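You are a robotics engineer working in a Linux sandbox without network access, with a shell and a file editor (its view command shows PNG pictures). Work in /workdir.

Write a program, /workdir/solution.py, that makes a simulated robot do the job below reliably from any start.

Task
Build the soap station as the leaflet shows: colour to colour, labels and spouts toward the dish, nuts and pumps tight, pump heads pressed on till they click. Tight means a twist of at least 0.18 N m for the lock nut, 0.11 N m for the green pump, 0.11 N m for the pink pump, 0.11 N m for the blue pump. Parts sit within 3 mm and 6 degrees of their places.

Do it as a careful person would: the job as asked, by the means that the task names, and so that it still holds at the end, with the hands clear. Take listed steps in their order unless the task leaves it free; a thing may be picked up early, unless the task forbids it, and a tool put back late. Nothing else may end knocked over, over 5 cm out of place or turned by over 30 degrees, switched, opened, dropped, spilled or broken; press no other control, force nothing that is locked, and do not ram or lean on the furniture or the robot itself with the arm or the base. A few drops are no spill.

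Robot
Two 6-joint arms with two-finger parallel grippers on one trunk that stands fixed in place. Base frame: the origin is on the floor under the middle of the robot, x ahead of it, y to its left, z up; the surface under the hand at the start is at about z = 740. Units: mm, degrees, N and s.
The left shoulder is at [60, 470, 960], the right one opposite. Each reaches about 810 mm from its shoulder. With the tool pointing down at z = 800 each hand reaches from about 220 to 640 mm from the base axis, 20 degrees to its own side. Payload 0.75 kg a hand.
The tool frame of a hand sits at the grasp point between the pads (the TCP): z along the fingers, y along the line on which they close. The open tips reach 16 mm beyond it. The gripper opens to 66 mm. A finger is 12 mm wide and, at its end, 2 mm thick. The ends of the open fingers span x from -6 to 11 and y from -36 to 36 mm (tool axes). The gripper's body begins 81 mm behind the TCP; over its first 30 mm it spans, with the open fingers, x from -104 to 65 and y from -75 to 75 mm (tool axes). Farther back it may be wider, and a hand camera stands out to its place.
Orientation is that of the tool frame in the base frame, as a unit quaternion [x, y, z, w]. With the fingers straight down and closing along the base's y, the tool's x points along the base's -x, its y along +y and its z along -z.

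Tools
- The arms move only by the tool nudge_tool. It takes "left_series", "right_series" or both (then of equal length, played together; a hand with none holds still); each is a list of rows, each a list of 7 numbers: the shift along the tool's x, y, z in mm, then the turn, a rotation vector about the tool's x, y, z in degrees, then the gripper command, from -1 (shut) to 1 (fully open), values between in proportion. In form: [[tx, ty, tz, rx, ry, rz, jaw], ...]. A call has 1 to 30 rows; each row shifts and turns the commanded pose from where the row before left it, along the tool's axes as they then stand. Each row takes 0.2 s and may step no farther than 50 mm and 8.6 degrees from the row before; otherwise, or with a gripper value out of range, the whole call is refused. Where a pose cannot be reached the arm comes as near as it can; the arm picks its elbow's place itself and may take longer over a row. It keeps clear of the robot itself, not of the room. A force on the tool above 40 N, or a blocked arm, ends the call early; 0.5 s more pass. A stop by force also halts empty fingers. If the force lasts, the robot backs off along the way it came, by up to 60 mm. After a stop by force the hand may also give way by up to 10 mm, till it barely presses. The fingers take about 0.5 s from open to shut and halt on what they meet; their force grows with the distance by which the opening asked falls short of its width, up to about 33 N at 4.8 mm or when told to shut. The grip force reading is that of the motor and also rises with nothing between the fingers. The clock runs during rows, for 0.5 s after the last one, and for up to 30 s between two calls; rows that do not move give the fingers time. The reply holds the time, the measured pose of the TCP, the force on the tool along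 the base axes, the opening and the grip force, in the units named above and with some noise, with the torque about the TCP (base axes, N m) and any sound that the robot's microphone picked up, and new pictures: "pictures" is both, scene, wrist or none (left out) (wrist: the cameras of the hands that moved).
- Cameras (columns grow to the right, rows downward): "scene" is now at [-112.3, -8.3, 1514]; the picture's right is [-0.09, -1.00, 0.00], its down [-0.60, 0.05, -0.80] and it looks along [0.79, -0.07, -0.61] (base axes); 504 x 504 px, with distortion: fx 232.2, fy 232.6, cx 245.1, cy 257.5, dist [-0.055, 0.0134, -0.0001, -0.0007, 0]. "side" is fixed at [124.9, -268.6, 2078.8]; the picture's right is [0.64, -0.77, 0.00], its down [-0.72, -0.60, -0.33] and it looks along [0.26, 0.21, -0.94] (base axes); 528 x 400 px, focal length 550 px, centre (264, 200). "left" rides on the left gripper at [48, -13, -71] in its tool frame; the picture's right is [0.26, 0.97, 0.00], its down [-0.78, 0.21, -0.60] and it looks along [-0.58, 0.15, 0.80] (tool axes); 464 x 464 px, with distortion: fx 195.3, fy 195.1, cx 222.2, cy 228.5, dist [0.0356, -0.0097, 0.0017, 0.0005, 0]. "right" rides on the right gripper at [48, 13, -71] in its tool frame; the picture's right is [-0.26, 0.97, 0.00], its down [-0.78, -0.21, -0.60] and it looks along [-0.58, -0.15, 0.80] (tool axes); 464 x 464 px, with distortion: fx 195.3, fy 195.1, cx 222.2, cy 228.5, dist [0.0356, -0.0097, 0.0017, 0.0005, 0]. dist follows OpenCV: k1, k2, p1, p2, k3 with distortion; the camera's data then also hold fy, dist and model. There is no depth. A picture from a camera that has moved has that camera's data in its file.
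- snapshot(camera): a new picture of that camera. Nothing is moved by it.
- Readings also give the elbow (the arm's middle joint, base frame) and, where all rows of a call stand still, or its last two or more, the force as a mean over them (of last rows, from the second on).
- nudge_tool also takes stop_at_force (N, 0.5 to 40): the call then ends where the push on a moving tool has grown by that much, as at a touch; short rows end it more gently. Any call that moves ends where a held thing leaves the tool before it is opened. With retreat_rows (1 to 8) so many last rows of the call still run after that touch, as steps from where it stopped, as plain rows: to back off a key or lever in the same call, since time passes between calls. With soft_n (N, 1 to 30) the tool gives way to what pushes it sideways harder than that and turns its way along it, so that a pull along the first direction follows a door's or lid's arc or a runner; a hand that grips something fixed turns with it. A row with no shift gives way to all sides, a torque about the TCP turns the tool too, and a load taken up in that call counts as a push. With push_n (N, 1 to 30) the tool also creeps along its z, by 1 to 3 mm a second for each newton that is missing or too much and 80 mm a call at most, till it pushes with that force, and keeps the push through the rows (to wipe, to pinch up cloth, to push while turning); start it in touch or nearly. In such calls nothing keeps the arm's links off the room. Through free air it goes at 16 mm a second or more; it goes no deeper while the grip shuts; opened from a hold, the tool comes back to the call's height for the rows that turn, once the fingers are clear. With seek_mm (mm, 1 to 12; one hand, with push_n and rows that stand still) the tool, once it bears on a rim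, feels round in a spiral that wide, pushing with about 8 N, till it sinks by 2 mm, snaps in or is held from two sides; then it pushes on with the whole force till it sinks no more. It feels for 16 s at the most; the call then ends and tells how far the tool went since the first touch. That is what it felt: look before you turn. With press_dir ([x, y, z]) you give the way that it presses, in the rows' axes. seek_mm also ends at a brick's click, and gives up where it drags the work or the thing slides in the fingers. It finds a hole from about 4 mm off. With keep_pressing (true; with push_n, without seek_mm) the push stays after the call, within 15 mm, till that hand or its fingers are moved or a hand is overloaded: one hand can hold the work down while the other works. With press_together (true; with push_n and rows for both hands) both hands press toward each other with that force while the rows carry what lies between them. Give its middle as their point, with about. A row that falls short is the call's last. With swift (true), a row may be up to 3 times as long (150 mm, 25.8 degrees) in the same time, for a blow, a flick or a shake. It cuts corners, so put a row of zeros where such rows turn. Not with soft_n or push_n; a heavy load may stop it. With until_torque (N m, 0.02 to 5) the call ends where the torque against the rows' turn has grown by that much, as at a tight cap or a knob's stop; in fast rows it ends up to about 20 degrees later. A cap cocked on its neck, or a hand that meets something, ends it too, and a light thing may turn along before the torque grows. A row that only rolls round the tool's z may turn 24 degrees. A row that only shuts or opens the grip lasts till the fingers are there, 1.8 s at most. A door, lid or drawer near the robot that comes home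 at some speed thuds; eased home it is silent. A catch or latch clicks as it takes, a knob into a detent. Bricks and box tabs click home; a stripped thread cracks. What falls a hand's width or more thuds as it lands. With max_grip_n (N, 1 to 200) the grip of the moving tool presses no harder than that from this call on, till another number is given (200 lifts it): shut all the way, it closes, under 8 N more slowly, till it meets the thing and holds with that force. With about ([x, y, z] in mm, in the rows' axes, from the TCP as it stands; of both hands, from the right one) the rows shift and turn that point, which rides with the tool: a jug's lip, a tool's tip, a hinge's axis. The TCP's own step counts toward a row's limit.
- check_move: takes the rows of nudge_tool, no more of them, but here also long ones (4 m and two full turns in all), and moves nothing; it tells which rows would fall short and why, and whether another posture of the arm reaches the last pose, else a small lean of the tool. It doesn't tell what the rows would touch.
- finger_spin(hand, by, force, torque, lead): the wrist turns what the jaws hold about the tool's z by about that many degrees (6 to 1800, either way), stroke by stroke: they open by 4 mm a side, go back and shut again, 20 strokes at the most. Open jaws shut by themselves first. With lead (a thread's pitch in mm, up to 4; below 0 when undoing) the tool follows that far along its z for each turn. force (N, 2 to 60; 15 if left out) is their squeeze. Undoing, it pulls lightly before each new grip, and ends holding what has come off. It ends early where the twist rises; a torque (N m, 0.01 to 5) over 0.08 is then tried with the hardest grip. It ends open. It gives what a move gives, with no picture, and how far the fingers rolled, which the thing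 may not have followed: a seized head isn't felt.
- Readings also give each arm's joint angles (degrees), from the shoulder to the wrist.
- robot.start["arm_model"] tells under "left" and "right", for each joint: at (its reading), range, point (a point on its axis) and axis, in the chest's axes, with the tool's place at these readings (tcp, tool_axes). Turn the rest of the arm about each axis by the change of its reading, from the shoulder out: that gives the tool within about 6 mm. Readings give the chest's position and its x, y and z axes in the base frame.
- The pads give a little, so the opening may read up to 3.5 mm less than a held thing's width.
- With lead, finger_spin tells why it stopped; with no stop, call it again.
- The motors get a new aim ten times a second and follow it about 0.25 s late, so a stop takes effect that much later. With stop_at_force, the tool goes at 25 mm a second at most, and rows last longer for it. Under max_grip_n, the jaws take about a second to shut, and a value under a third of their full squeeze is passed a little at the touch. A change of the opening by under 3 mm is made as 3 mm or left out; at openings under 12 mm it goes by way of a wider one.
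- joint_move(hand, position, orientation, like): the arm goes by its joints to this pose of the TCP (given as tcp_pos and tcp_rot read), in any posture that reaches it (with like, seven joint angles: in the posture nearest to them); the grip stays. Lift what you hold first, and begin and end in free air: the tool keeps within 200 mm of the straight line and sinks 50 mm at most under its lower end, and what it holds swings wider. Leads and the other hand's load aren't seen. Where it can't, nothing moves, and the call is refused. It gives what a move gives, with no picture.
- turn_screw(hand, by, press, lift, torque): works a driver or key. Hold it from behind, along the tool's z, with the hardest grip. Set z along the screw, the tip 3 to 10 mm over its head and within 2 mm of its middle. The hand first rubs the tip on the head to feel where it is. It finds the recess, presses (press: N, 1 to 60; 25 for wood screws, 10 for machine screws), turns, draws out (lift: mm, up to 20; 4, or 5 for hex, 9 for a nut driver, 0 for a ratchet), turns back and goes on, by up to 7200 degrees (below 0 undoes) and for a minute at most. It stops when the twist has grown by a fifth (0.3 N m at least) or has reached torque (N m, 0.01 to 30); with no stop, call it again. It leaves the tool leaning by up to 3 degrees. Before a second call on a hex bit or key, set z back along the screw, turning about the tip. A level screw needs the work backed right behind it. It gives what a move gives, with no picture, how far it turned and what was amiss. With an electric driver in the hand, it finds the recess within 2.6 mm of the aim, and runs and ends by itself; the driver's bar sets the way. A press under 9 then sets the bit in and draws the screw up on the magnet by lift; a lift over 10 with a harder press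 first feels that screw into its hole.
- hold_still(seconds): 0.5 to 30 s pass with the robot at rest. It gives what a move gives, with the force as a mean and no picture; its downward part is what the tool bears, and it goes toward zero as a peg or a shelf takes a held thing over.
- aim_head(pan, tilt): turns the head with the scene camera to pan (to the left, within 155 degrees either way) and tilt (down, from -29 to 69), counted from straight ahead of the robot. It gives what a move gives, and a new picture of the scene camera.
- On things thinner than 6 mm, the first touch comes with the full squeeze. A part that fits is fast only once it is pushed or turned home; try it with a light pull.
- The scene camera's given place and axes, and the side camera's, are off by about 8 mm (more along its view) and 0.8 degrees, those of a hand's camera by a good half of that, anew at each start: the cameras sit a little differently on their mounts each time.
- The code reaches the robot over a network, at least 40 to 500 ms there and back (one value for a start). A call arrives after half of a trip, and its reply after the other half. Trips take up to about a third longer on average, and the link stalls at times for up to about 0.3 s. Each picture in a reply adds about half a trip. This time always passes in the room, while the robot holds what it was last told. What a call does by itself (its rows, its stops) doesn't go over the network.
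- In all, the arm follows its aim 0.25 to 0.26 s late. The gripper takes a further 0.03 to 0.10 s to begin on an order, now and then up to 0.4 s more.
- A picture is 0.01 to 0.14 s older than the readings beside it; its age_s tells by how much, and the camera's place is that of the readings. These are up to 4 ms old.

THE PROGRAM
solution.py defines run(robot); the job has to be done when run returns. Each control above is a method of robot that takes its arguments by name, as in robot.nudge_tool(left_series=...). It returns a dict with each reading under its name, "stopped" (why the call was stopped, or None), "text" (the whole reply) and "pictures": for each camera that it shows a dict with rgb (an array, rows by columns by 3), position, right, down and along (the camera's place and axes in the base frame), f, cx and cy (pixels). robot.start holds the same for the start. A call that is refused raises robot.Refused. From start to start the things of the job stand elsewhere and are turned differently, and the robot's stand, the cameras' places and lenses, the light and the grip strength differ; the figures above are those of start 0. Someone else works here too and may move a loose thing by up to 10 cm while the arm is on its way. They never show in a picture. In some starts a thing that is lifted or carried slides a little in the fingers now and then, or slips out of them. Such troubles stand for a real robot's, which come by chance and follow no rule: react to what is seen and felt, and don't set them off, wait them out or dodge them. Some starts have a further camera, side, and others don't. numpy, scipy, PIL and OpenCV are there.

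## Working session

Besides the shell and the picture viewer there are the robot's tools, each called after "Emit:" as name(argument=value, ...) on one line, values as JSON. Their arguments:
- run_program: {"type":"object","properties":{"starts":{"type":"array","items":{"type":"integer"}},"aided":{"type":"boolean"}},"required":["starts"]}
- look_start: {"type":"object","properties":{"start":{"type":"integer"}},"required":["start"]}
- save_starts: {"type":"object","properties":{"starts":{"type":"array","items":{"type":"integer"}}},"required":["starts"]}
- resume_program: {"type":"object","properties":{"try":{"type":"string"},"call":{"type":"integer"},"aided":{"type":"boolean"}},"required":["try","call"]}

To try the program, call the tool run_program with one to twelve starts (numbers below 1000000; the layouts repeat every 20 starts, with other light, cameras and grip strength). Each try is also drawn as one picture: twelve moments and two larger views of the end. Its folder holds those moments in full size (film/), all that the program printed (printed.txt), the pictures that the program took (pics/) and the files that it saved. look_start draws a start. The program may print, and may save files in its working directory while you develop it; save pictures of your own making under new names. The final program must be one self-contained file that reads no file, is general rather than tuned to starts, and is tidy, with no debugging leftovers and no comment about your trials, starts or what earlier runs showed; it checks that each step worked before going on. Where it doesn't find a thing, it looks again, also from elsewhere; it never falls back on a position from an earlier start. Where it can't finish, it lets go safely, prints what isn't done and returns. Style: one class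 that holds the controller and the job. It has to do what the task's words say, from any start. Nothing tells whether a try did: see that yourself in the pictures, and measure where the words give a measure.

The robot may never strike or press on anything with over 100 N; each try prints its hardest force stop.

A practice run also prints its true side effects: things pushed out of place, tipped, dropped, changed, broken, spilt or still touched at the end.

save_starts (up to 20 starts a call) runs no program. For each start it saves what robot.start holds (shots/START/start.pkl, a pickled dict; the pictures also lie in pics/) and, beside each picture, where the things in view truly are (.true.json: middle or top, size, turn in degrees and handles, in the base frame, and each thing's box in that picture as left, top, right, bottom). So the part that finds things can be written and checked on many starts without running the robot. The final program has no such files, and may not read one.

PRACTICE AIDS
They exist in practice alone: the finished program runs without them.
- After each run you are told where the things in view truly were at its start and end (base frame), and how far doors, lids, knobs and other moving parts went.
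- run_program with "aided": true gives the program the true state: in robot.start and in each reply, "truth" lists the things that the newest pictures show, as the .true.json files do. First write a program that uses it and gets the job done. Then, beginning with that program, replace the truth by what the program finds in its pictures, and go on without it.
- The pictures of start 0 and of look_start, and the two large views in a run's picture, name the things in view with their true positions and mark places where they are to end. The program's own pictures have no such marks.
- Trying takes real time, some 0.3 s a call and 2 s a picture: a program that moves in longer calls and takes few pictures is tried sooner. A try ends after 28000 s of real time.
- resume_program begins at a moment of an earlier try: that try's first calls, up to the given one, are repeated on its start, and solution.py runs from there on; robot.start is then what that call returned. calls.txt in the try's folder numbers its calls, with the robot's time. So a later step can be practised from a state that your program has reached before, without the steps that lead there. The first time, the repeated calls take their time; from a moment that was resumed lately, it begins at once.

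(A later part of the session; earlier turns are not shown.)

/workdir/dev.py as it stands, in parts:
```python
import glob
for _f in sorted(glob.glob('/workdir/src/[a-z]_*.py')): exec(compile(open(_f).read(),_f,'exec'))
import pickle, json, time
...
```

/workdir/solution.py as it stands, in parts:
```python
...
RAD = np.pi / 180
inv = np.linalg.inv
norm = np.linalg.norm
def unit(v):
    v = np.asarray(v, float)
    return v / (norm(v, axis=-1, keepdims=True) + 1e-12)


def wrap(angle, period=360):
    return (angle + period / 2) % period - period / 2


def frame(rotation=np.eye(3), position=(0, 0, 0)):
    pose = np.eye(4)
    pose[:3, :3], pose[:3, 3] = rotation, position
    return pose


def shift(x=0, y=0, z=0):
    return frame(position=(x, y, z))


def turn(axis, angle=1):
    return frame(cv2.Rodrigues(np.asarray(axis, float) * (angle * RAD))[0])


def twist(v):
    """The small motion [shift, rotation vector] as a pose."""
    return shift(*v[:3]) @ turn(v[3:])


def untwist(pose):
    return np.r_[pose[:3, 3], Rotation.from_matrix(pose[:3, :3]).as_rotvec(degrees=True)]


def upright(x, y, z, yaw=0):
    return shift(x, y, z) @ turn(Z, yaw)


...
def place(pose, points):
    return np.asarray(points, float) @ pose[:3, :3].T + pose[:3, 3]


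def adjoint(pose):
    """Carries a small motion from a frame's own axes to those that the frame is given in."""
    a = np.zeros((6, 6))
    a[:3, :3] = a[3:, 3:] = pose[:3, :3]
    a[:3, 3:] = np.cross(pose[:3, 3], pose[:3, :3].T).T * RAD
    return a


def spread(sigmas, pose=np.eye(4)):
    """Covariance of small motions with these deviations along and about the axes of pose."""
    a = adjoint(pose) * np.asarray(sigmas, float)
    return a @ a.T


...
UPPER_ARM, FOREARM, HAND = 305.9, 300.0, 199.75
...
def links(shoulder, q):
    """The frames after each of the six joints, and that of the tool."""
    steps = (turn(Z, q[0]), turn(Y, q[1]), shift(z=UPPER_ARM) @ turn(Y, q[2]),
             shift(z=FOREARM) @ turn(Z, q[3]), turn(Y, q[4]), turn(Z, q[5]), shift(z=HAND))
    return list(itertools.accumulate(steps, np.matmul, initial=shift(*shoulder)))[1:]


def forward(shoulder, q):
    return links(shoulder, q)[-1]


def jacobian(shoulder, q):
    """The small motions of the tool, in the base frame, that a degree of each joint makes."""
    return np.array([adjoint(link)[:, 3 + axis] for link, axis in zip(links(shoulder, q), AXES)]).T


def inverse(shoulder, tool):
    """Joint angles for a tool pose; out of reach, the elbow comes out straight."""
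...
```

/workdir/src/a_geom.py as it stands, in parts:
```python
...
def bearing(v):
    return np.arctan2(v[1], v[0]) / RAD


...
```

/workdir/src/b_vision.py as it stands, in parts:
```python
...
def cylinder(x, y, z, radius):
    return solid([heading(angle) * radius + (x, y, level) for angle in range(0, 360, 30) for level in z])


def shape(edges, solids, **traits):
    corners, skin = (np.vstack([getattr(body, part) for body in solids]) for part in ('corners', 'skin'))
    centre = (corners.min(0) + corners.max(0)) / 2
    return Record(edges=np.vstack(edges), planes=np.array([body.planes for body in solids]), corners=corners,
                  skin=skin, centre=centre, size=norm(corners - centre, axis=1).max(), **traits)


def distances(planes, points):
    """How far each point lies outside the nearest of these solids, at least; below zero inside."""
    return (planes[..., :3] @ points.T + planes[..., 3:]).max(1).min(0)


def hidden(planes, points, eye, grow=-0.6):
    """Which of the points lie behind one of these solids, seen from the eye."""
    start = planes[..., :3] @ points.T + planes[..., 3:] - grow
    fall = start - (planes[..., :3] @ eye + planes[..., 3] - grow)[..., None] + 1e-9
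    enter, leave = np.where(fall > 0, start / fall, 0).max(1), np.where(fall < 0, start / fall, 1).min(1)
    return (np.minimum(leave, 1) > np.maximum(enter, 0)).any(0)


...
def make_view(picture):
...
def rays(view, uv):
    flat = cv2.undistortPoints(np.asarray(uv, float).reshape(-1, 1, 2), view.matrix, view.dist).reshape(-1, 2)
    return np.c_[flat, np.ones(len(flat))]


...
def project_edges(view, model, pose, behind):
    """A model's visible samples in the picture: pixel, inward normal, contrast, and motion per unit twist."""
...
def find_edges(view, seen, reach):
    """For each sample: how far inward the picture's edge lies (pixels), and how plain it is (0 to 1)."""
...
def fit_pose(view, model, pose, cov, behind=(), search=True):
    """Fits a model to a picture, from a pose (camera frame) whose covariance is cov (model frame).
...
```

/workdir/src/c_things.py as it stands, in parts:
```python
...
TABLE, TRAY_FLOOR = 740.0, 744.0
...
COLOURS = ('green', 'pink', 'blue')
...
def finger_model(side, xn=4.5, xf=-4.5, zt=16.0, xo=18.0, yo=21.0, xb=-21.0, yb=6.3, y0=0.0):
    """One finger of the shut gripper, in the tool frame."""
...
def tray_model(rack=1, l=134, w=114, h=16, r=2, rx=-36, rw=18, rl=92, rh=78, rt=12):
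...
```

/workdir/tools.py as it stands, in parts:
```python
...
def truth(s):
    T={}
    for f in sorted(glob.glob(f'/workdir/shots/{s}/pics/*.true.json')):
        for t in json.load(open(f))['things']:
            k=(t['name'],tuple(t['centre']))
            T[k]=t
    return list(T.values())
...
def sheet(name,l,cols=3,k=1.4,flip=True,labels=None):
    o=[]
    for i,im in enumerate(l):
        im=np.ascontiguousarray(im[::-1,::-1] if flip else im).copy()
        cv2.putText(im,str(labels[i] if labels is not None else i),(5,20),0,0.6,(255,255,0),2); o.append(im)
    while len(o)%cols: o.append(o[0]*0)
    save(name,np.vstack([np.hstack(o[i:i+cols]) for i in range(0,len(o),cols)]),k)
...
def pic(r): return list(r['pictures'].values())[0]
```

```bash
cd /workdir
cat > src/d_arm.py <<'E'
# ---------------------------------------------------------------- what an arm can do

ORIGIN = np.zeros(3)
JOINT_LOW, JOINT_HIGH = np.array([-120, -30, 18, -100, 12, -168]), np.array([120, 78, 135, 100, 122, 168])
STIFFNESS = np.array([43, 265, 227, 10.4, 37, 10.4]) * 1000 * RAD * RAD  # N mm of work per square degree
ARM_ERRORS = (0.6, 0.4, 0.4, 2.2, 2.2, 2.2, 4, 4, 5, 0.5, 0.5, 0.5, 5, 5, 6, 0.3, 0.3, 0.3)  # joints, camera, shoulder
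FINGERS = {side: finger_model(side) for side in (-1, 1)}
PALM = shape([np.zeros((0, 21))], [box((-104, 65), (-75, 75), (-200, -81)), box((35, 70), (-35, 35), (-85, -60))])


def sag(q):
    """How far the joints come to rest beyond their aims under the arm's weight."""
    return np.array([0, 0.45 + 1.2 * np.sin(q[1] * RAD), 0.55, 0, 0, 0])


def friction(q):
    """How far an aim has to lead before its joint moves."""
    return np.array([0.26, 0.4 + 0.5 * np.sin(q[1] * RAD), 0.42, 0.1, 0.13, 0.25])


def effort(q):
    """How awkward a posture is; infinite beyond the joints' limits."""
    room = np.minimum(q - JOINT_LOW, JOINT_HIGH - q)
    if room.min() < 0:
        return np.inf
    return (np.maximum(1 - room / (10, 10, 27, 60, 25, 30), 0) ** 2) @ (1, 1, 6, 2, 2, 2) + abs(q[5]) / 300


def pointing(point, yaw, tilt=0.0, lean=0.0):
    """The tool at a point, fingers down, its camera looking toward yaw, its fingers tilted that way too."""
    return upright(*point, yaw) @ turn(X, lean) @ turn(Y, 180 - tilt)


def pinch(point, yaw, tilt=0.0):
    """The tool's pose for holding with the ends of the pads at a point."""
    return pointing(point, yaw, tilt) @ shift(z=6 - TIP)


def fingers_at(width):
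    return [(model, shift(y=side * width / 2)) for side, model in FINGERS.items()]


def blend(a, b, share):
    return a @ twist(untwist(inv(a) @ b) * share)


def eased(steps):
    """The shares of a way after each row, with a gentle start and end."""
    sizes = np.r_[0.4, np.ones(max(int(np.ceil(steps - 0.8)), 0)), 0.4] if steps > 0.4 else np.ones(1)
    return np.cumsum(sizes) / sizes.sum()


def gap_to(points, bodies, limit):
    """The least distance, up to limit, between points and bodies, given as (model, pose)."""
    for model, pose in bodies:
        ends = place(pose, model.corners)
        near = points[points[:, 2] > ends[:, 2].min() - limit]
        near = near[((near > ends.min(0) - limit) & (near < ends.max(0) + limit)).all(1)]
        if len(near):
            limit = min(limit, distances(model.planes, place(inv(pose), near)).min())
        if limit < 0:
            break
    return limit
E
cat > src/e_core.py <<'E'
class Trouble(Exception):
    """A step did not work."""


class SoapStation:
    """Keeps an estimate of the arms' errors and of where the things are, moves the arms, and does the job."""

    # ------------------------------------------------------------ the estimate

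    def __init__(self, robot):
        self.robot, self.things, self.views = robot, {}, []
        self.cov = np.zeros((0, 0))
        self.jitter = self.reserve(np.zeros(6))
        self.arms = [self.make_arm(name, side) for name, side in (('left', 1), ('right', -1))]
        self.read(robot.start)
        for arm in self.arms:
            arm.aim = arm.q - sag(arm.q)

    def reserve(self, sigmas):
        """Makes room in the covariance for further unknowns, and tells their indices."""
        first = len(self.cov)
        self.cov = np.pad(self.cov, (0, len(sigmas)))
        self.cov[first:, first:] = np.diag(np.square(sigmas))
        return np.arange(first, len(self.cov))

    def make_arm(self, name, side):
        start = self.robot.start
        shoulder = np.array([60.0, 470.0 * side, 0]) + start['chest position']
        sigmas = np.array(ARM_ERRORS)
        if side > 0:
            sigmas[[12, 13, 17]] = 0  # the left shoulder fixes the frame in which things are told
        return Record(name=name, side=side, shoulder=shoulder, base=shift(*shoulder), offset=np.zeros(6),
                      mount=inv(self.tcp(start, name)) @ make_view(start['pictures'][name]).pose,
                      slot=self.reserve(sigmas), lead=np.zeros(6), jaw=1.0, held=None)

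    def add_thing(self, name, model, pose, sigmas):
        if name not in self.things:
            self.things[name] = Record(name=name, model=model, slot=self.reserve(np.zeros(6)), faces=np.zeros(4))
        self.assume(self.things[name], None, pose, sigmas)
        return self.things[name]

    def assume(self, thing, parent, pose, sigmas):
        """Starts afresh on where a thing is: at this pose, in the frame of a parent thing, a hand or the base."""
        thing.parent, thing.pose = parent, pose
        self.renew(thing.slot, sigmas)

    def renew(self, slot, sigmas):
        self.cov[slot, :] = self.cov[:, slot] = 0
        self.cov[slot, slot] = np.square(sigmas)

    def loosen(self, slot, sigmas):
        self.cov[slot, slot] += np.square(sigmas)

    def pose_of(self, item):
        """The true pose of a thing or of an arm's tool."""
        if item is None:
            return np.eye(4)
        if hasattr(item, 'shoulder'):
            return self.tool_at(item, item.q)
        return self.pose_of(item.parent) @ item.pose

    @staticmethod
    def tool_at(arm, q):
        return arm.base @ forward(ORIGIN, q + arm.offset)

    @staticmethod
    def joints_for(arm, tool):
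        return inverse(ORIGIN, inv(arm.base) @ tool) - arm.offset

    def dependence(self, item):
        """The small motions of a thing or tool, in the base frame, that a unit of each unknown makes."""
        if item is None:
            return np.zeros((6, len(self.cov)))
        if hasattr(item, 'shoulder'):
            h = self.dependence(None)
            h[:, item.slot[:6]] = adjoint(item.base) @ jacobian(ORIGIN, item.q + item.offset)
            h[:, item.slot[12:]] = adjoint(item.base)
            h[:, self.jitter] = adjoint(self.pose_of(item))
        else:
            h = self.dependence(item.parent)
            h[:, item.slot] = adjoint(self.pose_of(item))
        return h

    def measure(self, view, model, pose, dependence, least, behind=()):
        """Fits a model, expected at pose, to a hand's picture, and if that is convincing corrects the estimate."""
        arm = view.arm
        camera = self.pose_of(arm) @ arm.mount
        h = dependence - self.dependence(arm)
        h[:, arm.slot[6:12]] -= adjoint(camera)
        h = adjoint(inv(pose)) @ h
        expected, cov = inv(camera) @ pose, h @ self.cov @ h.T + spread((0.15,) * 6)
        fit = fit_pose(view, model, expected, cov, [(other, inv(camera) @ at) for other, at in behind])
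        fit.good = fit.share >= least and fit.count >= 14 and fit.off < 6
        if fit.good:
            away = untwist(inv(expected) @ fit.pose)
            gain = self.cov @ h.T @ inv(np.eye(6) + fit.info @ (cov + spread((0.02 * norm(away),) * 6)))
            self.correct(gain @ (fit.info @ away + fit.pull))
            self.cov -= gain @ fit.info @ h @ self.cov
            self.cov = (self.cov + self.cov.T) / 2
        return fit

    def correct(self, change):
        for arm in self.arms:
            arm.offset = arm.offset + change[arm.slot[:6]]
            arm.mount = arm.mount @ twist(change[arm.slot[6:12]])
            arm.base = arm.base @ twist(change[arm.slot[12:]])
        for thing in self.things.values():
            thing.pose = thing.pose @ twist(change[thing.slot])

    def see(self, view, thing, least=0.5):
        """Measures a thing in the newest picture."""
        behind = [(other.model, self.pose_of(other)) for other in self.things.values() if other is not thing]
        return self.measure(view, thing.model, self.pose_of(thing), self.dependence(thing), least, behind)

    def see_fingers(self, view):
        """Measures where the camera sits on the hand, from the outline of the empty fingers."""
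        arm, bare = view.arm, Record(**{**vars(view), 'covered': 0 * view.covered})
        parts = fingers_at(arm.width)
        edges = [np.c_[place(pose, model.edges[:, :3]), model.edges[:, 3:]] for model, pose in parts]
        both = shape(edges, [box((0, 1), (0, 1), (100, 101))])
        fit = self.measure(bare, both, self.pose_of(arm), self.dependence(arm), 0.6)
        self.cover(view)
        return fit

    def cover(self, view):
        """Marks the part of a hand's picture that its fingers hide."""
        height, width = view.covered.shape
        uv = np.stack(np.meshgrid(np.arange(1.5, width, 4), np.arange(1.5, height, 4)), -1)
        ends, mask = 150 * rays(view, uv), False
        for model, pose in fingers_at(view.arm.width):
            camera = inv(pose) @ view.arm.mount
            mask = mask | hidden(model.planes, place(camera, ends), camera[:3, 3], 1.5)
        view.covered = cv2.resize(mask.reshape(uv.shape[:2]).astype(np.float32), (width, height))

    # ------------------------------------------------------------ moving

    @staticmethod
    def tcp(reply, name):
        return frame(Rotation.from_quat(reply[name + '_tcp_rot']).as_matrix(), reply[name + '_tcp_pos'])

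    def read(self, reply):
        for arm in self.arms:
            arm.q = inverse(arm.shoulder, self.tcp(reply, arm.name))
            arm.width = reply[arm.name + '_grip_width']
        self.reply = reply

    def play(self, arm, aims, look=False, **options):
        """Sends the arm's aim through these joint angles, one a row, and returns a picture if asked to look."""
        rows, at = [], forward(ORIGIN, arm.aim)
        for aim in [*aims, aims[-1]]:
            goal = forward(ORIGIN, aim)
            step = untwist(inv(at) @ goal)
            count = int(max(norm(step[:3]) / 49, norm(step[3:]) / 8.5)) + 1
            for left in range(count, 0, -1):
                step = untwist(inv(at) @ goal) / left
                rows.append([*map(float, step), arm.jaw])
                at = at @ twist(step)
        arm.aim = aims[-1]
        for first in range(0, len(rows), 30):
            pictures = {'pictures': 'wrist'} if look and first + 30 >= len(rows) else {}
            self.read(self.robot.nudge_tool(**{arm.name + '_series': rows[first:first + 30]}, **pictures, **options))
            if self.reply['stopped']:
                arm.aim, arm.lead = arm.q - sag(arm.q), np.zeros(6)
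                raise Trouble(f'the {arm.name} arm was stopped: {self.reply["stopped"]}')
        if not look:
            return None
        view = make_view(self.reply['pictures'][arm.name])
        view.arm, view.q = arm, arm.q
        self.cover(view)
        self.renew(self.jitter, (0.2, 0.2, 0.2, 0.08, 0.08, 0.08))
        self.loosen(arm.slot[:6], 0.015)
        return view

    def follow(self, arm, path, look=False, push=None, **options):
        """Moves through joint angles, each aim leading its joint by the friction. With push (N), it expects contact."""
        aims, aim, last, moved = [], arm.aim, arm.q, np.zeros(6, bool)
        for q in path:
            moving = np.abs(q - last) > 0.04
            last = np.where(moving, q, last)
            arm.lead = np.where(moving, np.sign(q - (path[len(aims) - 1] if aims else arm.q)), arm.lead)
            moved |= moving
            aim = np.where(moved, last - sag(q) + arm.lead * friction(q), aim)
            aims.append(aim)
        if push is not None:
            strain = self.strain(arm, path[-1], push)
            aims += [aim + strain * share for share in eased(norm(push) / 3)]
        view = self.play(arm, aims, look, **options)
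        if push is None:
            rest, band = arm.q - sag(arm.q), friction(arm.q)
            arm.aim = np.where(moved, 0.3 * arm.aim + 0.7 * (rest + arm.lead * band), np.clip(arm.aim, rest - band, rest + band))
        return view

    def strain(self, arm, q, force):
        """The lead of the aims that makes the tool push with this force."""
        motion = adjoint(inv(shift(*self.tool_at(arm, q)[:3, 3])) @ arm.base) @ jacobian(ORIGIN, q + arm.offset)
        return motion[:3].T @ force / STIFFNESS

    def line(self, arm, start, goal, pace=25.0):
        """The joint angles along a straight way, at pace mm a row."""
        step = untwist(inv(start) @ goal)
        shares = eased(max(norm(step[:3]) / pace, norm(step[3:]) / min(7, pace / 2)))
        return [self.joints_for(arm, start @ twist(step * share)) for share in shares]

    def swing(self, arm, start, goal, pace):
        """The joint angles along an even way between two postures."""
        tools = [forward(ORIGIN, start + (goal - start) * share) for share in np.linspace(0, 1, 7)]
        steps = np.array([untwist(inv(a) @ b) for a, b in zip(tools, tools[1:])])
        rows = 6 * max(norm(steps[:, :3], axis=1).max() / pace, norm(steps[:, 3:], axis=1).max() / 8)
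        return [start + (goal - start) * share for share in eased(rows)]

    def slide(self, arm, goal, pace=25.0, **options):
        return self.follow(arm, self.line(arm, self.pose_of(arm), goal, pace), **options)

    def look(self, arm):
        return self.play(arm, [arm.aim], look=True)

    def set_jaws(self, arm, width, look=False, **options):
        arm.jaw = float(np.clip(width / 33 - 1, -1, 1))
        return self.play(arm, [arm.aim], look, **options)

    # ------------------------------------------------------------ keeping clear

    def obstacles(self, *but):
        return np.vstack([place(self.pose_of(thing), thing.model.skin) for thing in self.things.values()
                          if all(thing is not other for other in but)] + [np.zeros((0, 3))])

    def clearance(self, arm, q, points, width, load=None, limit=20.0):
        """The least distance, up to limit, of hand, forearm and load (model, pose in the hand) from points and table."""
        frames = [arm.base @ link for link in links(ORIGIN, q + arm.offset)]
        bodies = [(model, frames[6] @ pose) for model, pose in fingers_at(width) + [(PALM, np.eye(4))] + ([load] if load else [])]
        lowest = min(place(pose, model.corners)[:, 2].min() for model, pose in bodies)
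        return gap_to(points, bodies + [(FOREARM_BODY, frames[3])], min(limit, lowest - TABLE))

    def raised(self, arm, q, level):
        """A posture with the tool as at q but no lower than level, drawn toward the shoulder as far as need be."""
        tool = self.tool_at(arm, q)
        tool[2, 3] = max(tool[2, 3], level)
        inward = unit((arm.shoulder - tool[:3, 3]) * (1, 1, 0))
        for pull in range(0, 200, 10):
            above = self.joints_for(arm, shift(*inward * pull) @ tool)
            if above[2] > min(q[2], 32) - 0.1:
                break
        above[5] = q[5] + wrap(above[5] - q[5])
        return np.clip(above, np.minimum(q, JOINT_LOW), np.maximum(q, JOINT_HIGH))

    def travel(self, arm, goal, look=False, margin=14.0):
        """Goes to a tool pose in free air, by the lowest way that keeps clear of everything."""
        end = self.joints_for(arm, goal)
        load = (arm.held.model, arm.held.pose) if arm.held else None
        points, width = self.obstacles(arm.held), arm.width if arm.held else max(arm.width, 33 * (arm.jaw + 1))
        ends = [(self.tool_at(arm, q)[:3, 3], self.clearance(arm, q, points, width, load)) for q in (arm.q, end)]

        def spare(q):
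            at = self.tool_at(arm, q)[:3, 3]
            needed = min(margin, *(gap - 1.5 + 0.15 * norm(at - point) for point, gap in ends))
            return self.clearance(arm, q, points, width, load, margin) - needed

        best = None
        for level in (0, 800, 830, 860, 890, 920, 950, 980, 1010, 1050):
            stops = [arm.q, self.raised(arm, arm.q, level), self.raised(arm, end, level), end]
            legs = [(a, b) for a, b in zip(stops, stops[1:]) if np.abs(a - b).max() > 0.05] or [(arm.q, end)]
            least = min(spare(q) for a, b in legs for q in self.swing(arm, a, b, 14))
            if best is None or least > best[0]:
                best = least, legs
            if least >= 0:
                break
        if best[0] < -margin / 2:
            raise Trouble(f'the {arm.name} arm has no clear way')
        path = [q for a, b in best[1] for q in self.swing(arm, a, b, 30 if arm.held else 44)]
        return self.follow(arm, path, look)

    def park(self, arm):
        self.travel(arm, pointing(arm.shoulder + (250, 40 * arm.side, 70), 0))

    def viewpoint(self, arm, target, distance, yaw, tilt, lean=0.0):
        """The tool pose from which the hand's camera shows a point in the free part of its picture."""
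        tool = pointing(ORIGIN, yaw, tilt, lean)
        return shift(*target - place(tool, arm.mount[:3, 3] + distance * unit((-0.33, 0.08 * arm.side, 0.94)))) @ tool
E
cat >> src/d_arm.py <<'E'
E
python - <<'E'
s=open('/workdir/src/d_arm.py').read()
s=s.replace("\n\n\ndef sag","\nFOREARM_BODY = shape([np.zeros((0, 21))], [cylinder(0, 0, (-FOREARM, 30), 42)])\n\n\ndef sag")
open('/workdir/src/d_arm.py','w').write(s)
E
python -c "
from dev import *
print(truth(4)[-1], [t for s in range(20) for t in truth(s) if 'leaf' in t['name']])
print(load(3).keys())"
```

```text
{'name': 'pump bottle tray', 'centre': [426.0, 425.0, 779.0], 'size': [228.0, 268.0, 78.0], 'yaw': -90.0, 'tilt': 0, 'foot_top_z': [740.0, 818.0], 'box': [110, 105, 237, 228]} []
dict_keys(['stopped', 'text', 'time_s', 'left_tcp_pos', 'left_tcp_rot', 'left_force', 'left_ft_torque', 'left_grip_width', 'left_grip_force', 'left_joint angles', 'left_elbow', 'right_tcp_pos', 'right_tcp_rot', 'right_force', 'right_ft_torque', 'right_grip_width', 'right_grip_force', 'right_joint angles', 'right_elbow', 'chest position', 'chest axes', 'head pan, tilt', 'pictures', 'arm_model'])
```

```bash
cd /workdir && ls runs/006_start9/pics | head -8; head -5 runs/006_start9/calls.txt; python - <<'E'
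from dev import *
L=pickle.load(open('runs/006_start9/log.pkl','rb'))
import glob
f=sorted(glob.glob('runs/006_start9/pics/*left.png'))[1]
print(f,np.abs(cv2.imread(f)[...,::-1].astype(int)-pic(L[1])['rgb']).max())
E
du -sh runs; df -h /workdir | tail -1
cat > dev_tail.py <<'E'


# ======================================================================== development harness
import pickle, time, traceback, base64, zlib
np.set_printoptions(precision=2, suppress=True, linewidth=200)
NAMES = {'soap station stand': 'stand', 'drip dish': 'dish', 'drip grid': 'grid', 'lock bar': 'bar', 'pump bottle tray': 'left tray',
         'soap stand tray': 'right tray', 'soap station leaflet': 'leaflet', 'lock nut': 'nut'}
for _c in COLOURS:
    NAMES.update({_c + ' pump bottle': _c + ' bottle', _c + ' pump': _c + ' pump', _c + ' pump head': _c + ' head'})
LOG = Record(calls=[], fits=[], lines=[], shots=0, t=0.0, states={}, truth={}, quiet=True)


def note(*words):
    LOG.lines.append('%3d %6.1f ' % (len(LOG.calls), LOG.t) + ' '.join(str(w) for w in words))
    if not LOG.quiet:
        print(LOG.lines[-1])


class Logged:
    def __init__(self, robot):
        self.robot, self.Refused, self.start = robot, robot.Refused, robot.start
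        LOG.start = {k: v for k, v in robot.start.items()}

    def __getattr__(self, name):
        def call(**args):
            try:
                r = getattr(self.robot, name)(**args)
            except self.Refused as e:
                LOG.calls.append((name, args, str(e))); note('REFUSED', name, e); raise
            light = {k: v for k, v in r.items() if k != 'pictures'}
            light['pictures'] = {c: {**{k: v for k, v in p.items() if k != 'rgb'}, 'sum': int(np.asarray(p['rgb']).sum())} for c, p in r.get('pictures', {}).items()}
            LOG.calls.append((name, args, light)); LOG.t = r.get('time_s', LOG.t)
            if r.get('stopped'): note('STOPPED', name, r['stopped'])
            known = ('time_s', 'left_', 'right_', 'chest', 'head pan', 'left joints', 'right joints', 'truth', 'text', 'pictures', 'stopped')
            extra = {k: v for k, v in r.items() if not k.startswith(known)}
            if extra: note(name, extra)
            return r
        return call


def true_pose(t):
    name = NAMES[t['name']]
    pose = upright(*t['centre'][:2], t['foot_top_z'][0], t['yaw'])
    if name.endswith('pump'): pose = pose @ shift(z=70)
    if name.endswith('head'): pose = pose @ shift(y=21.5)
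    if name.endswith('tray'): pose = pose @ turn(Z, 90)
    return pose


class Dev(SoapStation):
    def measure(self, view, model, pose, dependence, least, behind=()):
        cam = self.pose_of(view.arm) @ view.arm.mount
        name = next((n for n, t in self.things.items() if t.model is model and np.allclose(self.pose_of(t), pose)), 'fingers')
        fit = super().measure(view, model, pose, dependence, least, behind)
        d = untwist(inv(inv(cam) @ pose) @ fit.pose)
        LOG.fits.append(dict(call=len(LOG.calls), name=name, arm=view.arm.name, expected=inv(cam) @ pose, pose=fit.pose, good=fit.good, cov=fit.cov,
                             width=view.arm.width, mount=view.arm.mount, cam=self.pose_of(view.arm) @ view.arm.mount, q=view.arm.q, share=fit.share,
                             world={n: self.pose_of(t) for n, t in self.things.items()}))
        if fit.count or fit.share: note('   fit', name, 'ok ' if fit.good else 'BAD', 'share %.2f n %d off %.1f' % (fit.share, fit.count, fit.off), d.round(1))
        return fit

    def checkpoint(self, label):
        state = {k: v for k, v in vars(self).items() if k not in ('robot', 'views', 'reply')}
        models = {n: t.model for n, t in self.things.items()}
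        for t in self.things.values(): t.model = None
        LOG.states[len(LOG.calls)] = pickle.dumps(state)
        for n, t in self.things.items(): t.model = models[n]
        note('=====', label)

    def restore(self, blob):
        vars(self).update(pickle.loads(blob))
        for n, t in self.things.items(): t.model = model_of(n)

    def from_truth(self):
        truth = {}
        for t in self.robot.start['truth']: truth[NAMES[t['name']] + (' %d' % (1 + ('nut 1' in truth)) if t['name'] == 'lock nut' else '')] = true_pose(t)
        if 'right tray' not in truth: truth['right tray'] = truth['dish'] @ shift(50, -75, -4)
        for n, pose in truth.items():
            if n != 'leaflet': self.add_thing(n, model_of(n), pose, (1.5, 1.5, .3, .1, .1, 1.5))


def run(robot):
    job = Dev(Logged(robot)); t0 = time.process_time()
    try:
        if STATE: job.restore(zlib.decompress(base64.b64decode(STATE)))
        experiment(job)
    except Exception:
        note(traceback.format_exc()); print(traceback.format_exc()[-700:])
    note('cpu %.0f' % (time.process_time() - t0))
    if LOG.quiet:
        pickle.dump(vars(LOG), open('log.pkl', 'wb')); open('trace.txt', 'w').write('\n'.join(LOG.lines) + '\n')
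    return job
E
cat > build.py <<'E'
"""build.py final | build.py EXP.py [RUN CALL]"""
import sys,glob,pickle,zlib,base64
src='\n\n'.join(open(f).read() if not open(f).read().startswith('    ') else '\0'+open(f).read() for f in sorted(glob.glob('/workdir/src/[a-z]_*.py'))).replace('\n\n\0','\n')
if sys.argv[1]!='final':
    state=''
    if len(sys.argv)>2:
        state=base64.b64encode(zlib.compress(pickle.load(open(f'runs/{sys.argv[2]}/log.pkl','rb'))['states'][int(sys.argv[3])])).decode()
    src+=open('/workdir/dev_tail.py').read()+'\n\nSTATE = %r\n\n'%state+open(sys.argv[1]).read()
compile(src,'solution.py','exec'); open('/workdir/solution.py','w').write(src); print(len(src.split('\n')),'lines')
E
cat >> src/c_things.py <<'E'


@functools.cache
def model_of(name):
    first, *rest = name.split()
    if first in COLOURS:
        return {'bottle': bottle_model, 'pump': pump_model, 'head': head_model}[rest[0]](first)
    if rest == ['tray']:
        return tray_model(first == 'left')
    return {'stand': stand_model, 'dish': dish_model, 'grid': grid_model, 'bar': bar_model, 'nut': nut_model}[first]()
E
sed -i '1i import functools' src/a_geom.py
cat > x1.py <<'E'
def experiment(s):
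    s.from_truth(); T=s.things; rng=np.random.default_rng(0)
    x=T['left tray'].pose[0,3]
    wall=shape([np.zeros((0,21))],[box((0,4),(-400,500),(0,270))]); 
    for a in s.arms:
        s.follow(a,s.swing(a,a.q,s.joints_for(a,pointing(a.shoulder+(250,40*a.side,70),0)),44))
    extra=place(shift(x+225,0,TABLE),wall.skin); base=s.obstacles
    s.obstacles=lambda *b: np.vstack([base(*b),extra])
    for a in s.arms:
        def visit(target,dist,n,margin,tilts=(-10,35)):
            pts=s.obstacles(); Q=[]
            for k in range(400):
                yaw=bearing(target-a.shoulder)+rng.uniform(-160,160)
                q=s.joints_for(a,s.viewpoint(a,target,rng.uniform(*dist),yaw,rng.uniform(*tilts),rng.uniform(-18,18)))
                if effort(q)<2 and s.clearance(a,q,pts,66,None,margin)>=margin: Q.append(q)
                if len(Q)==n: break
            Q.sort(key=lambda q:q[5]*(1 if a.q[5]<0 else -1))
            for q in Q:
                v=s.travel(a,s.tool_at(a,q),look=True)
                if margin>30: s.see_fingers(v)
                for t in T.values():
                    if t.name=='stand' or (margin<30 and norm(s.pose_of(t)[:2,3]-target[:2])<130):
                        if t.name=='stand': s.see(v,t,.6)
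                        else: s.see(v,t,2)
            note(a.name,a.offset,untwist(a.base)-np.r_[a.shoulder,0,0,0],a.mount[:3,3])
        visit(T['stand'].pose[:3,3]+(0,0,20),(250,340),8,40)
        for n in (('pink bottle','green bottle','green pump','pink head') if a.side>0 else ('dish','grid','bar','nut 2')):
            visit(place(T[n].pose,T[n].model.centre+(0,0,30*('bottle' in n or 'pump' in n))),(120,190),4,14,(-15,45))
        s.park(a)
E
python build.py x1.py
cat > fake.py <<'E'
"""a kinematic stand-in for smoke tests: python fake.py LAYOUT"""
import sys,time,numpy as np
from tools import load,truth
G={'__name__':'sol'}; exec(compile(open('solution.py').read(),'solution.py','exec'),G); globals().update(G)
class Fake:
    class Refused(Exception): pass
    def __init__(s,n):
        s.start=load(n); s.start['truth']=truth(n); s.r=dict(s.start); s.sh={h:np.array([60,470*k,0])+s.start['chest position'] for h,k in (('left',1),('right',-1))}
        s.q={h:inverse(s.sh[h],SoapStation.tcp(s.start,h)) for h in s.sh}; s.cmd={h:forward(s.sh[h],s.q[h]-sag(s.q[h])) for h in s.sh}
    def nudge_tool(s,pictures=None,**a):
        r=dict(s.r); r['pictures']={}
        for h in s.sh:
            rows=a.get(h+'_series',[]); assert len(rows)<=30
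            for row in rows:
                assert norm(row[:3])<=50 and norm(row[3:6])<=8.6
                s.cmd[h]=s.cmd[h]@twist(np.array(row[:6])); c=inverse(s.sh[h],s.cmd[h]); c=c+sag(c); s.q[h]=np.clip(s.q[h],c-friction(c),c+friction(c)); r['time_s']+=.2
            T=forward(s.sh[h],s.q[h]); r[h+'_tcp_pos']=T[:3,3]; r[h+'_tcp_rot']=Rotation.from_matrix(T[:3,:3]).as_quat()
            if rows: r[h+'_grip_width']=33*(rows[-1][6]+1)
            if rows and pictures: r['pictures'][h]={**s.start['pictures'][h],'rgb':s.start['pictures'][h]['rgb']*0}
        r['time_s']+=.8; r.pop('arm_model',None); s.r=r; return r
LOG.quiet=False; run(Fake(int(sys.argv[1])))
E
time python fake.py 12 | tail -20
```

```text
000_left.json
000_left.png
000_right.json
000_right.png
000_scene.json
000_scene.png
000_side.json
000_side.png
1 1.8 s joint_move
2 3.8 s joint_move
3 4.7 s nudge_tool
4 5.9 s nudge_tool
5 7.1 s nudge_tool
runs/006_start9/pics/003_left.png 0
264M	runs
/dev/vda        252G  1.8G   80G   3% /
981 lines
 10   26.2 left [0. 0. 0. 0. 0. 0.] [0. 0. 0. 0. 0. 0.] [ 47.8  -13.06 -71.14]
 14   37.4 left [0. 0. 0. 0. 0. 0.] [0. 0. 0. 0. 0. 0.] [ 47.8  -13.06 -71.14]
 18   48.4 left [0. 0. 0. 0. 0. 0.] [0. 0. 0. 0. 0. 0.] [ 47.8  -13.06 -71.14]
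 22   62.2 left [0. 0. 0. 0. 0. 0.] [0. 0. 0. 0. 0. 0.] [ 47.8  -13.06 -71.14]
 26   76.4 left [0. 0. 0. 0. 0. 0.] [0. 0. 0. 0. 0. 0.] [ 47.8  -13.06 -71.14]
 35   98.8 right [0. 0. 0. 0. 0. 0.] [0. 0. 0. 0. 0. 0.] [ 48.62  12.31 -70.96]
 39  110.2 right [0. 0. 0. 0. 0. 0.] [0. 0. 0. 0. 0. 0.] [ 48.62  12.31 -70.96]
 44  126.2 right [0. 0. 0. 0. 0. 0.] [0. 0. 0. 0. 0. 0.] [ 48.62  12.31 -70.96]
 48  138.8 right [0. 0. 0. 0. 0. 0.] [0. 0. 0. 0. 0. 0.] [ 48.62  12.31 -70.96]
 52  148.0 right [0. 0. 0. 0. 0. 0.] [0. 0. 0. 0. 0. 0.] [ 48.62  12.31 -70.96]
 53  152.0 cpu 20
real	0m14.847s
user	0m20.093s
sys	0m0.371s
```

Emit:
run_program(starts=[12,4,10], aided=true)

```text
start 12: the program ran to its end; ended at 177 s after 53 calls; force stops 0; side effects: none; picture: runs/008_start12/film.png
truly, at the start (base frame, mm): soap station stand middle [470.0, 78.0, 800.0], turned -92.0 degrees; drip dish middle [426.0, -100.0, 752.0], turned 0.0 degrees; drip grid middle [426.0, -175.0, 754.0], turned 0.0 degrees; lock bar middle [476.0, -247.0, 760.0], turned 0.0 degrees; green pump bottle middle [512.0, 301.0, 800.0], turned -90.0 degrees; pink pump bottle middle [512.0, 449.0, 800.0], turned -90.0 degrees; blue pump bottle middle [512.0, 375.0, 800.0], turned -90.0 degrees; lock nut middle [546.0, -105.0, 753.0], turned -90.0 degrees; lock nut middle [546.0, -173.0, 753.0], turned -90.0 degrees; green pump middle [440.0, 375.0, 802.0], turned -90.0 degrees; green pump head middle [367.0, 300.0, 753.0], turned -25.0 degrees; pink pump middle [440.0, 301.0, 802.0], turned -90.0 degrees; pink pump head middle [367.0, 374.0, 753.0], turned -25.0 degrees; blue pump middle [440.0, 449.0, 802.0], turned -90.0 degrees; blue pump head middle [367.0, 448.0,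 753.0], turned -25.0 degrees; pump bottle tray middle [476.0, 375.0, 779.0], turned -90.0 degrees
truly, at the end (base frame, mm): soap station stand middle [470.0, 78.0, 800.0], turned -92.0 degrees; drip dish middle [426.0, -100.0, 752.0], turned 0.0 degrees; drip grid middle [426.0, -175.0, 754.0], turned 0.0 degrees; lock bar middle [476.0, -247.0, 760.0], turned 0.0 degrees; green pump bottle middle [512.0, 301.0, 800.0], turned -90.0 degrees; pink pump bottle middle [512.0, 449.0, 800.0], turned -90.0 degrees; blue pump bottle middle [512.0, 375.0, 800.0], turned -90.0 degrees; lock nut middle [546.0, -105.0, 753.0], turned -90.0 degrees; lock nut middle [546.0, -173.0, 753.0], turned -90.0 degrees; green pump middle [440.0, 375.0, 802.0], turned -90.0 degrees; green pump head middle [367.0, 300.0, 753.0], turned -25.0 degrees; pink pump middle [440.0, 301.0, 802.0], turned -90.0 degrees; pink pump head middle [367.0, 374.0, 753.0], turned -25.0 degrees; blue pump middle [440.0, 449.0, 802.0], turned -90.0 degrees; blue pump head middle [367.0, 448.0, 753.0], turned -25.0 degrees; pump bottle tray middle [476.0, 375.0, 779.0], turned -90.0 degrees

start 4: the program ran to its end; ended at 162 s after 53 calls; force stops 0; side effects: none; picture: runs/008_start4/film.png
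truly, at the start (base frame, mm): soap station stand middle [436.0, 143.0, 800.0], turned 26.0 degrees; drip dish middle [376.0, -50.0, 752.0], turned 0.0 degrees; drip grid middle [376.0, -125.0, 754.0], turned 0.0 degrees; lock bar middle [426.0, -197.0, 760.0], turned 0.0 degrees; green pump bottle middle [462.0, 351.0, 800.0], turned -90.0 degrees; pink pump bottle middle [462.0, 499.0, 800.0], turned -90.0 degrees; blue pump bottle middle [462.0, 425.0, 800.0], turned -90.0 degrees; lock nut middle [516.0, -58.0, 753.0], turned 120.0 degrees; lock nut middle [496.0, -123.0, 753.0], turned -90.0 degrees; green pump middle [390.0, 425.0, 802.0], turned -90.0 degrees; green pump head middle [317.0, 350.0, 753.0], turned -25.0 degrees; pink pump middle [390.0, 351.0, 802.0], turned -90.0 degrees; pink pump head middle [317.0, 424.0, 753.0], turned -25.0 degrees; blue pump middle [390.0, 499.0, 802.0], turned -90.0 degrees; blue pump head middle [317.0, 498.0, 753.0], turned -25.0 degrees; pump bottle tray middle [426.0, 425.0, 779.0], turned -90.0 degrees
truly, at the end (base frame, mm): soap station stand middle [436.0, 143.0, 800.0], turned 26.0 degrees; drip dish middle [376.0, -50.0, 752.0], turned 0.0 degrees; drip grid middle [376.0, -125.0, 754.0], turned 0.0 degrees; lock bar middle [426.0, -197.0, 760.0], turned 0.0 degrees; green pump bottle middle [462.0, 351.0, 800.0], turned -90.0 degrees; pink pump bottle middle [462.0, 499.0, 800.0], turned -90.0 degrees; blue pump bottle middle [462.0, 425.0, 800.0], turned -90.0 degrees; lock nut middle [516.0, -58.0, 753.0], turned 120.0 degrees; lock nut middle [496.0, -123.0, 753.0], turned -90.0 degrees; green pump middle [390.0, 425.0, 802.0], turned -90.0 degrees; green pump head middle [317.0, 350.0, 753.0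], turned -25.0 degrees; pink pump middle [390.0, 351.0, 802.0], turned -90.0 degrees; pink pump head middle [317.0, 424.0, 753.0], turned -25.0 degrees; blue pump middle [390.0, 499.0, 802.0], turned -90.0 degrees; blue pump head middle [317.0, 498.0, 753.0], turned -25.0 degrees; pump bottle tray middle [426.0, 425.0, 779.0], turned -90.0 degrees

start 10: the program ran to its end; ended at 156 s after 51 calls; force stops 0; side effects: none; picture: runs/008_start10/film.png
truly, at the start (base frame, mm): soap station stand middle [353.0, 145.0, 800.0], turned -99.0 degrees; drip dish middle [326.0, -50.0, 752.0], turned 0.0 degrees; drip grid middle [326.0, -125.0, 754.0], turned 0.0 degrees; lock bar middle [376.0, -197.0, 760.0], turned 0.0 degrees; green pump bottle middle [412.0, 351.0, 800.0], turned -90.0 degrees; pink pump bottle middle [425.0, 509.0, 800.0], turned 85.0 degrees; blue pump bottle middle [412.0, 425.0, 800.0], turned -90.0 degrees; lock nut middle [446.0, -55.0, 753.0], turned -90.0 degrees; lock nut middle [446.0, -123.0, 753.0], turned -90.0 degrees; green pump middle [340.0, 425.0, 802.0], turned -90.0 degrees; green pump head middle [267.0, 350.0, 753.0], turned -25.0 degrees; pink pump middle [340.0, 351.0, 802.0], turned -90.0 degrees; pink pump head middle [267.0, 424.0, 753.0], turned -25.0 degrees; blue pump middle [340.0, 499.0, 802.0], turned -90.0 degrees; blue pump head middle [267.0, 498.0, 753.0], turned -25.0 degrees; pump bottle tray middle [376.0, 425.0, 779.0], turned -90.0 degrees
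truly, at the end (base frame, mm): soap station stand middle [353.0, 145.0, 800.0], turned -99.0 degrees; drip dish middle [326.0, -50.0, 752.0], turned 0.0 degrees; drip grid middle [326.0, -125.0, 754.0], turned 0.0 degrees; lock bar middle [376.0, -197.0, 760.0], turned 0.0 degrees; green pump bottle middle [412.0, 351.0, 800.0], turned -90.0 degrees; pink pump bottle middle [425.0, 509.0, 800.0], turned 85.0 degrees; blue pump bottle middle [412.0, 425.0, 800.0], turned -90.0 degrees; lock nut middle [446.0, -55.0, 753.0], turned -90.0 degrees; lock nut middle [446.0, -123.0, 753.0], turned -90.0 degrees; green pump middle [340.0, 425.0, 802.0], turned -90.0 degrees; green pump head middle [267.0, 350.0, 753.0], turned -25.0 degrees; pink pump middle [340.0, 351.0, 802.0], turned -90.0 degrees; pink pump head middle [267.0, 424.0, 753.0], turned -25.0 degrees; blue pump middle [340.0, 499.0, 802.0], turned -90.0 degrees; blue pump head middle [267.0, 498.0, 753.0], turned -25.0 degrees; pump bottle tray middle [376.0, 425.0, 779.0], turned -90.0 degrees
```

```bash
cd /workdir; cat >> dev.py <<'E'
def getlog(run):
    L=Record(**pickle.load(open(f'/workdir/runs/{run}/log.pkl','rb'))); L.run=run; return L
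def picture(L,call,cam):
    p=dict(L.calls[call-1][2]['pictures'][cam]); f=f'/workdir/runs/{L.run}/pics/{call+getattr(L,"first",0):03d}_{cam}.png'
    p['rgb']=cv2.imread(f)[...,::-1]; assert p['rgb'].sum()==p['sum'],f
    return p
def fitview(L,f):
    v=make_view(picture(L,f['call'],f['arm'])); v.arm=Record(width=f['width'],mount=f['mount']); SoapStation.cover(None,v); v.pose=f['cam']; return v
def others(f,name):
    return [(model_of(n),inv(f['cam'])@p) for n,p in f['world'].items() if n!=name]
def show(run,calls,name='a',cols=3,k=1.4,only=None):
    L=getlog(run); ims=[]
    for c in calls:
        F=[f for f in L.fits if f['call']==c]
        if not F:
            cam=list(L.calls[c-1][2]['pictures'])[0]; ims.append(cv2.resize(picture(L,c,cam)['rgb'].copy(),(int(464*k),)*2)); continue
        v=fitview(L,F[-1]); im=cv2.resize(v.rgb.clip(0,255).astype('uint8'),None,fx=k,fy=k,interpolation=cv2.INTER_CUBIC)
        for f in {f['name']:f for f in F}.values():
            if f['name']=='fingers' or only is not None and f['name'] not in only: continue
            s=project_edges(v,model_of(f['name']),f['pose'],others(f,f['name']))
            if s is None: continue
            o,pl=find_edges(v,s,2)
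            for (u,w),a,b in zip(s.uv,o,pl): cv2.circle(im,(int((u+.5)*k),int((w+.5)*k)),1 if k>1.3 else 0,((0,255,255) if f['good'] else (255,255,0)) if b>.2 and abs(a)<1 else (255,0,0),-1)
        cv2.drawContours(im,cv2.findContours(cv2.resize((v.covered>.5).astype('uint8'),im.shape[:2]),0,1)[0],-1,(160,120,0),1)
        ims.append(im)
    sheet(name,ims,cols,1,True,calls)
E
grep -v ' fit ' runs/008_start12/trace.txt; grep -E 'stand|fingers' runs/008_start4/trace.txt | head -24; python -c "
from dev import *
show('008_start12',[3,12,17,20,25,38,42,46,50])"
```

```text
 10   29.7 left [ 0.91  0.14  0.06 -2.68  0.45  1.01] [-0.01  0.01 -7.71 -0.13 -0.43  0.  ] [ 41.36 -15.11 -74.94]
 14   43.0 left [ 0.95  0.1  -0.08 -2.59  0.54  1.42] [ 0.    0.01 -8.87 -0.24 -0.33 -0.  ] [ 41.26 -15.22 -74.88]
 18   56.2 left [ 0.99  0.14 -0.07 -2.59  0.5   1.46] [ 0.    0.01 -8.91 -0.29 -0.33 -0.  ] [ 41.22 -15.23 -74.83]
 22   72.4 left [ 1.01  0.4  -0.16 -2.54  0.42  1.39] [-0.01  0.02 -7.29 -0.29 -0.35 -0.  ] [ 41.11 -15.19 -74.44]
 26   88.4 left [ 1.06  0.33 -0.07 -2.52  0.34  1.46] [-0.01  0.02 -7.42 -0.38 -0.35 -0.  ] [ 41.17 -15.2  -74.17]
 35  114.5 right [ 0.89 -0.27  0.75 -0.96 -2.22 -1.8 ] [ 1.97 -1.04 -7.53 -0.07 -0.22  0.21] [ 43.89  17.07 -66.57]
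 39  128.1 right [ 0.87 -0.17  0.43 -1.37 -2.23 -1.46] [ 0.51 -2.3  -7.57 -0.29 -0.1   0.21] [ 43.81  16.78 -66.76]
 44  146.2 right [ 0.84 -0.33  0.5  -1.46 -2.23 -1.49] [ 0.2  -1.86 -8.09 -0.35 -0.03  0.2 ] [ 43.75  16.78 -66.76]
 48  160.7 right [ 0.81 -0.3   0.49 -1.48 -2.2  -1.55] [-0.22 -1.61 -8.17 -0.34 -0.01  0.19] [ 43.74  16.78 -66.77]
 52  172.2 right [ 0.79 -0.18  0.4  -1.46 -2.09 -1.59] [-0.93 -1.3  -8.23 -0.28 -0.08  0.18] [ 43.76  16.64 -66.92]
 53  176.5 cpu 10
  3    9.8    fit fingers BAD share 0.59 n 80 off 2.1 [-3.6 -1.9  4.6  0.2  0.8 -0. ]
  3    9.8    fit stand ok  share 0.91 n 404 off 2.7 [-4.4 13.1  0.3  3.   0.8 -3.1]
  4   11.9    fit fingers ok  share 0.64 n 86 off 2.8 [-0.1 -4.9  6.6  0.7  0.7  0.3]
  4   11.9    fit stand ok  share 0.92 n 429 off 1.7 [ 0.9 -0.8  1.   0.   0.3 -0.3]
  5   14.8    fit fingers ok  share 0.69 n 94 off 0.8 [-0.  -0.   0.   0.2  0.1  0.1]
  5   14.8    fit stand ok  share 0.94 n 511 off 5.4 [ 2.   4.1 -1.8  1.  -0.5 -0.4]
  6   17.0    fit fingers ok  share 0.67 n 91 off 1.1 [0.1 0.1 0.  0.1 0.2 0. ]
  6   17.0    fit stand ok  share 0.91 n 436 off 3.5 [ 1.4  1.5 -1.4  1.  -0.4  0.5]
  7   19.4    fit fingers BAD share 0.59 n 80 off 0.9 [ 0.1  0.   0.   0.1  0.1 -0. ]
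  7   19.4    fit stand ok  share 0.96 n 402 off 4.8 [ 2.5 -0.1  3.4 -0.1 -0.6  0.5]
  8   22.6    fit fingers BAD share 0.59 n 79 off 0.9 [ 0.1  0.   0.   0.   0.1 -0. ]
  8   22.6    fit stand ok  share 0.94 n 421 off 3.0 [ 0.2  0.3  1.3  0.2  0.1 -0. ]
  9   24.3    fit fingers BAD share 0.59 n 80 off 0.9 [ 0.  -0.   0.   0.   0.1  0. ]
  9   24.3    fit stand ok  share 0.99 n 453 off 2.3 [-0.6  0.7  0.3  0.2  0.1  0.1]
 10   26.1    fit fingers BAD share 0.60 n 81 off 0.9 [ 0.1 -0.   0.1  0.   0.1  0. ]
 10   26.1    fit stand ok  share 0.96 n 422 off 4.9 [-1.2 -1.2  0.8  0.2 -0.1  0.1]
 12   34.3    fit stand ok  share 0.94 n 43 off 2.8 [-3.7  0.6 -0.  -0.1  0.1 -0.1]
 13   37.1    fit stand ok  share 0.78 n 51 off 0.4 [-0.2  0.1 -0.1  0.   0.1 -0. ]
 15   44.6    fit stand ok  share 0.85 n 225 off 3.3 [ 1.3  1.  -1.2 -0.   0.1 -0.2]
 16   47.5    fit stand ok  share 0.89 n 236 off 3.5 [-2.1  0.  -0.3  0.   0.1 -0.1]
 18   56.1    fit stand ok  share 0.92 n 132 off 2.0 [ 0.2 -1.1  0.8 -0.1 -0.2  0. ]
 21   67.8    fit stand ok  share 0.76 n 119 off 1.1 [ 0.5 -0.1  0.3 -0.1  0.1  0. ]
 22   70.6    fit stand ok  share 0.75 n 123 off 3.1 [ 1.7 -0.6  1.1 -0.2 -0.2  0. ]
 23   73.1    fit stand ok  share 0.95 n 92 off 3.3 [ 1.5 -1.3  0.4  0.  -0.1  0. ][ WARN:0@0.318] global loadsave.cpp:275 findDecoder imread_('/workdir/runs/008_start12/pics/003_left.png'): can't open/read file: check file path/integrity
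Traceback (most recent call last):
  File "<string>", line 3, in <module>
    show('008_start12',[3,12,17,20,25,38,42,46,50])
    ~~~~^^^^^^^^^^^^^^^^^^^^^^^^^^^^^^^^^^^^^^^^^^^
  File "/workdir/dev.py", line 65, in show
    v=fitview(L,F[-1]); im=cv2.resize(v.rgb.clip(0,255).astype('uint8'),None,fx=k,fy=k,interpolation=cv2.INTER_CUBIC)
  File "/workdir/dev.py", line 56, in fitview
    v=make_view(picture(L,f['call'],f['arm'])); v.arm=Record(width=f['width'],mount=f['mount']); SoapStation.cover(None,v); v.pose=f['cam']; return v
                ~~~~~~~^^^^^^^^^^^^^^^^^^^^^^
  File "/workdir/dev.py", line 53, in picture
    p['rgb']=cv2.imread(f)[...,::-1]; assert p['rgb'].sum()==p['sum'],f
             ~~~~~~~~~~~~~^^^^^^^^^^
TypeError: 'NoneType' object is not subscriptable
```

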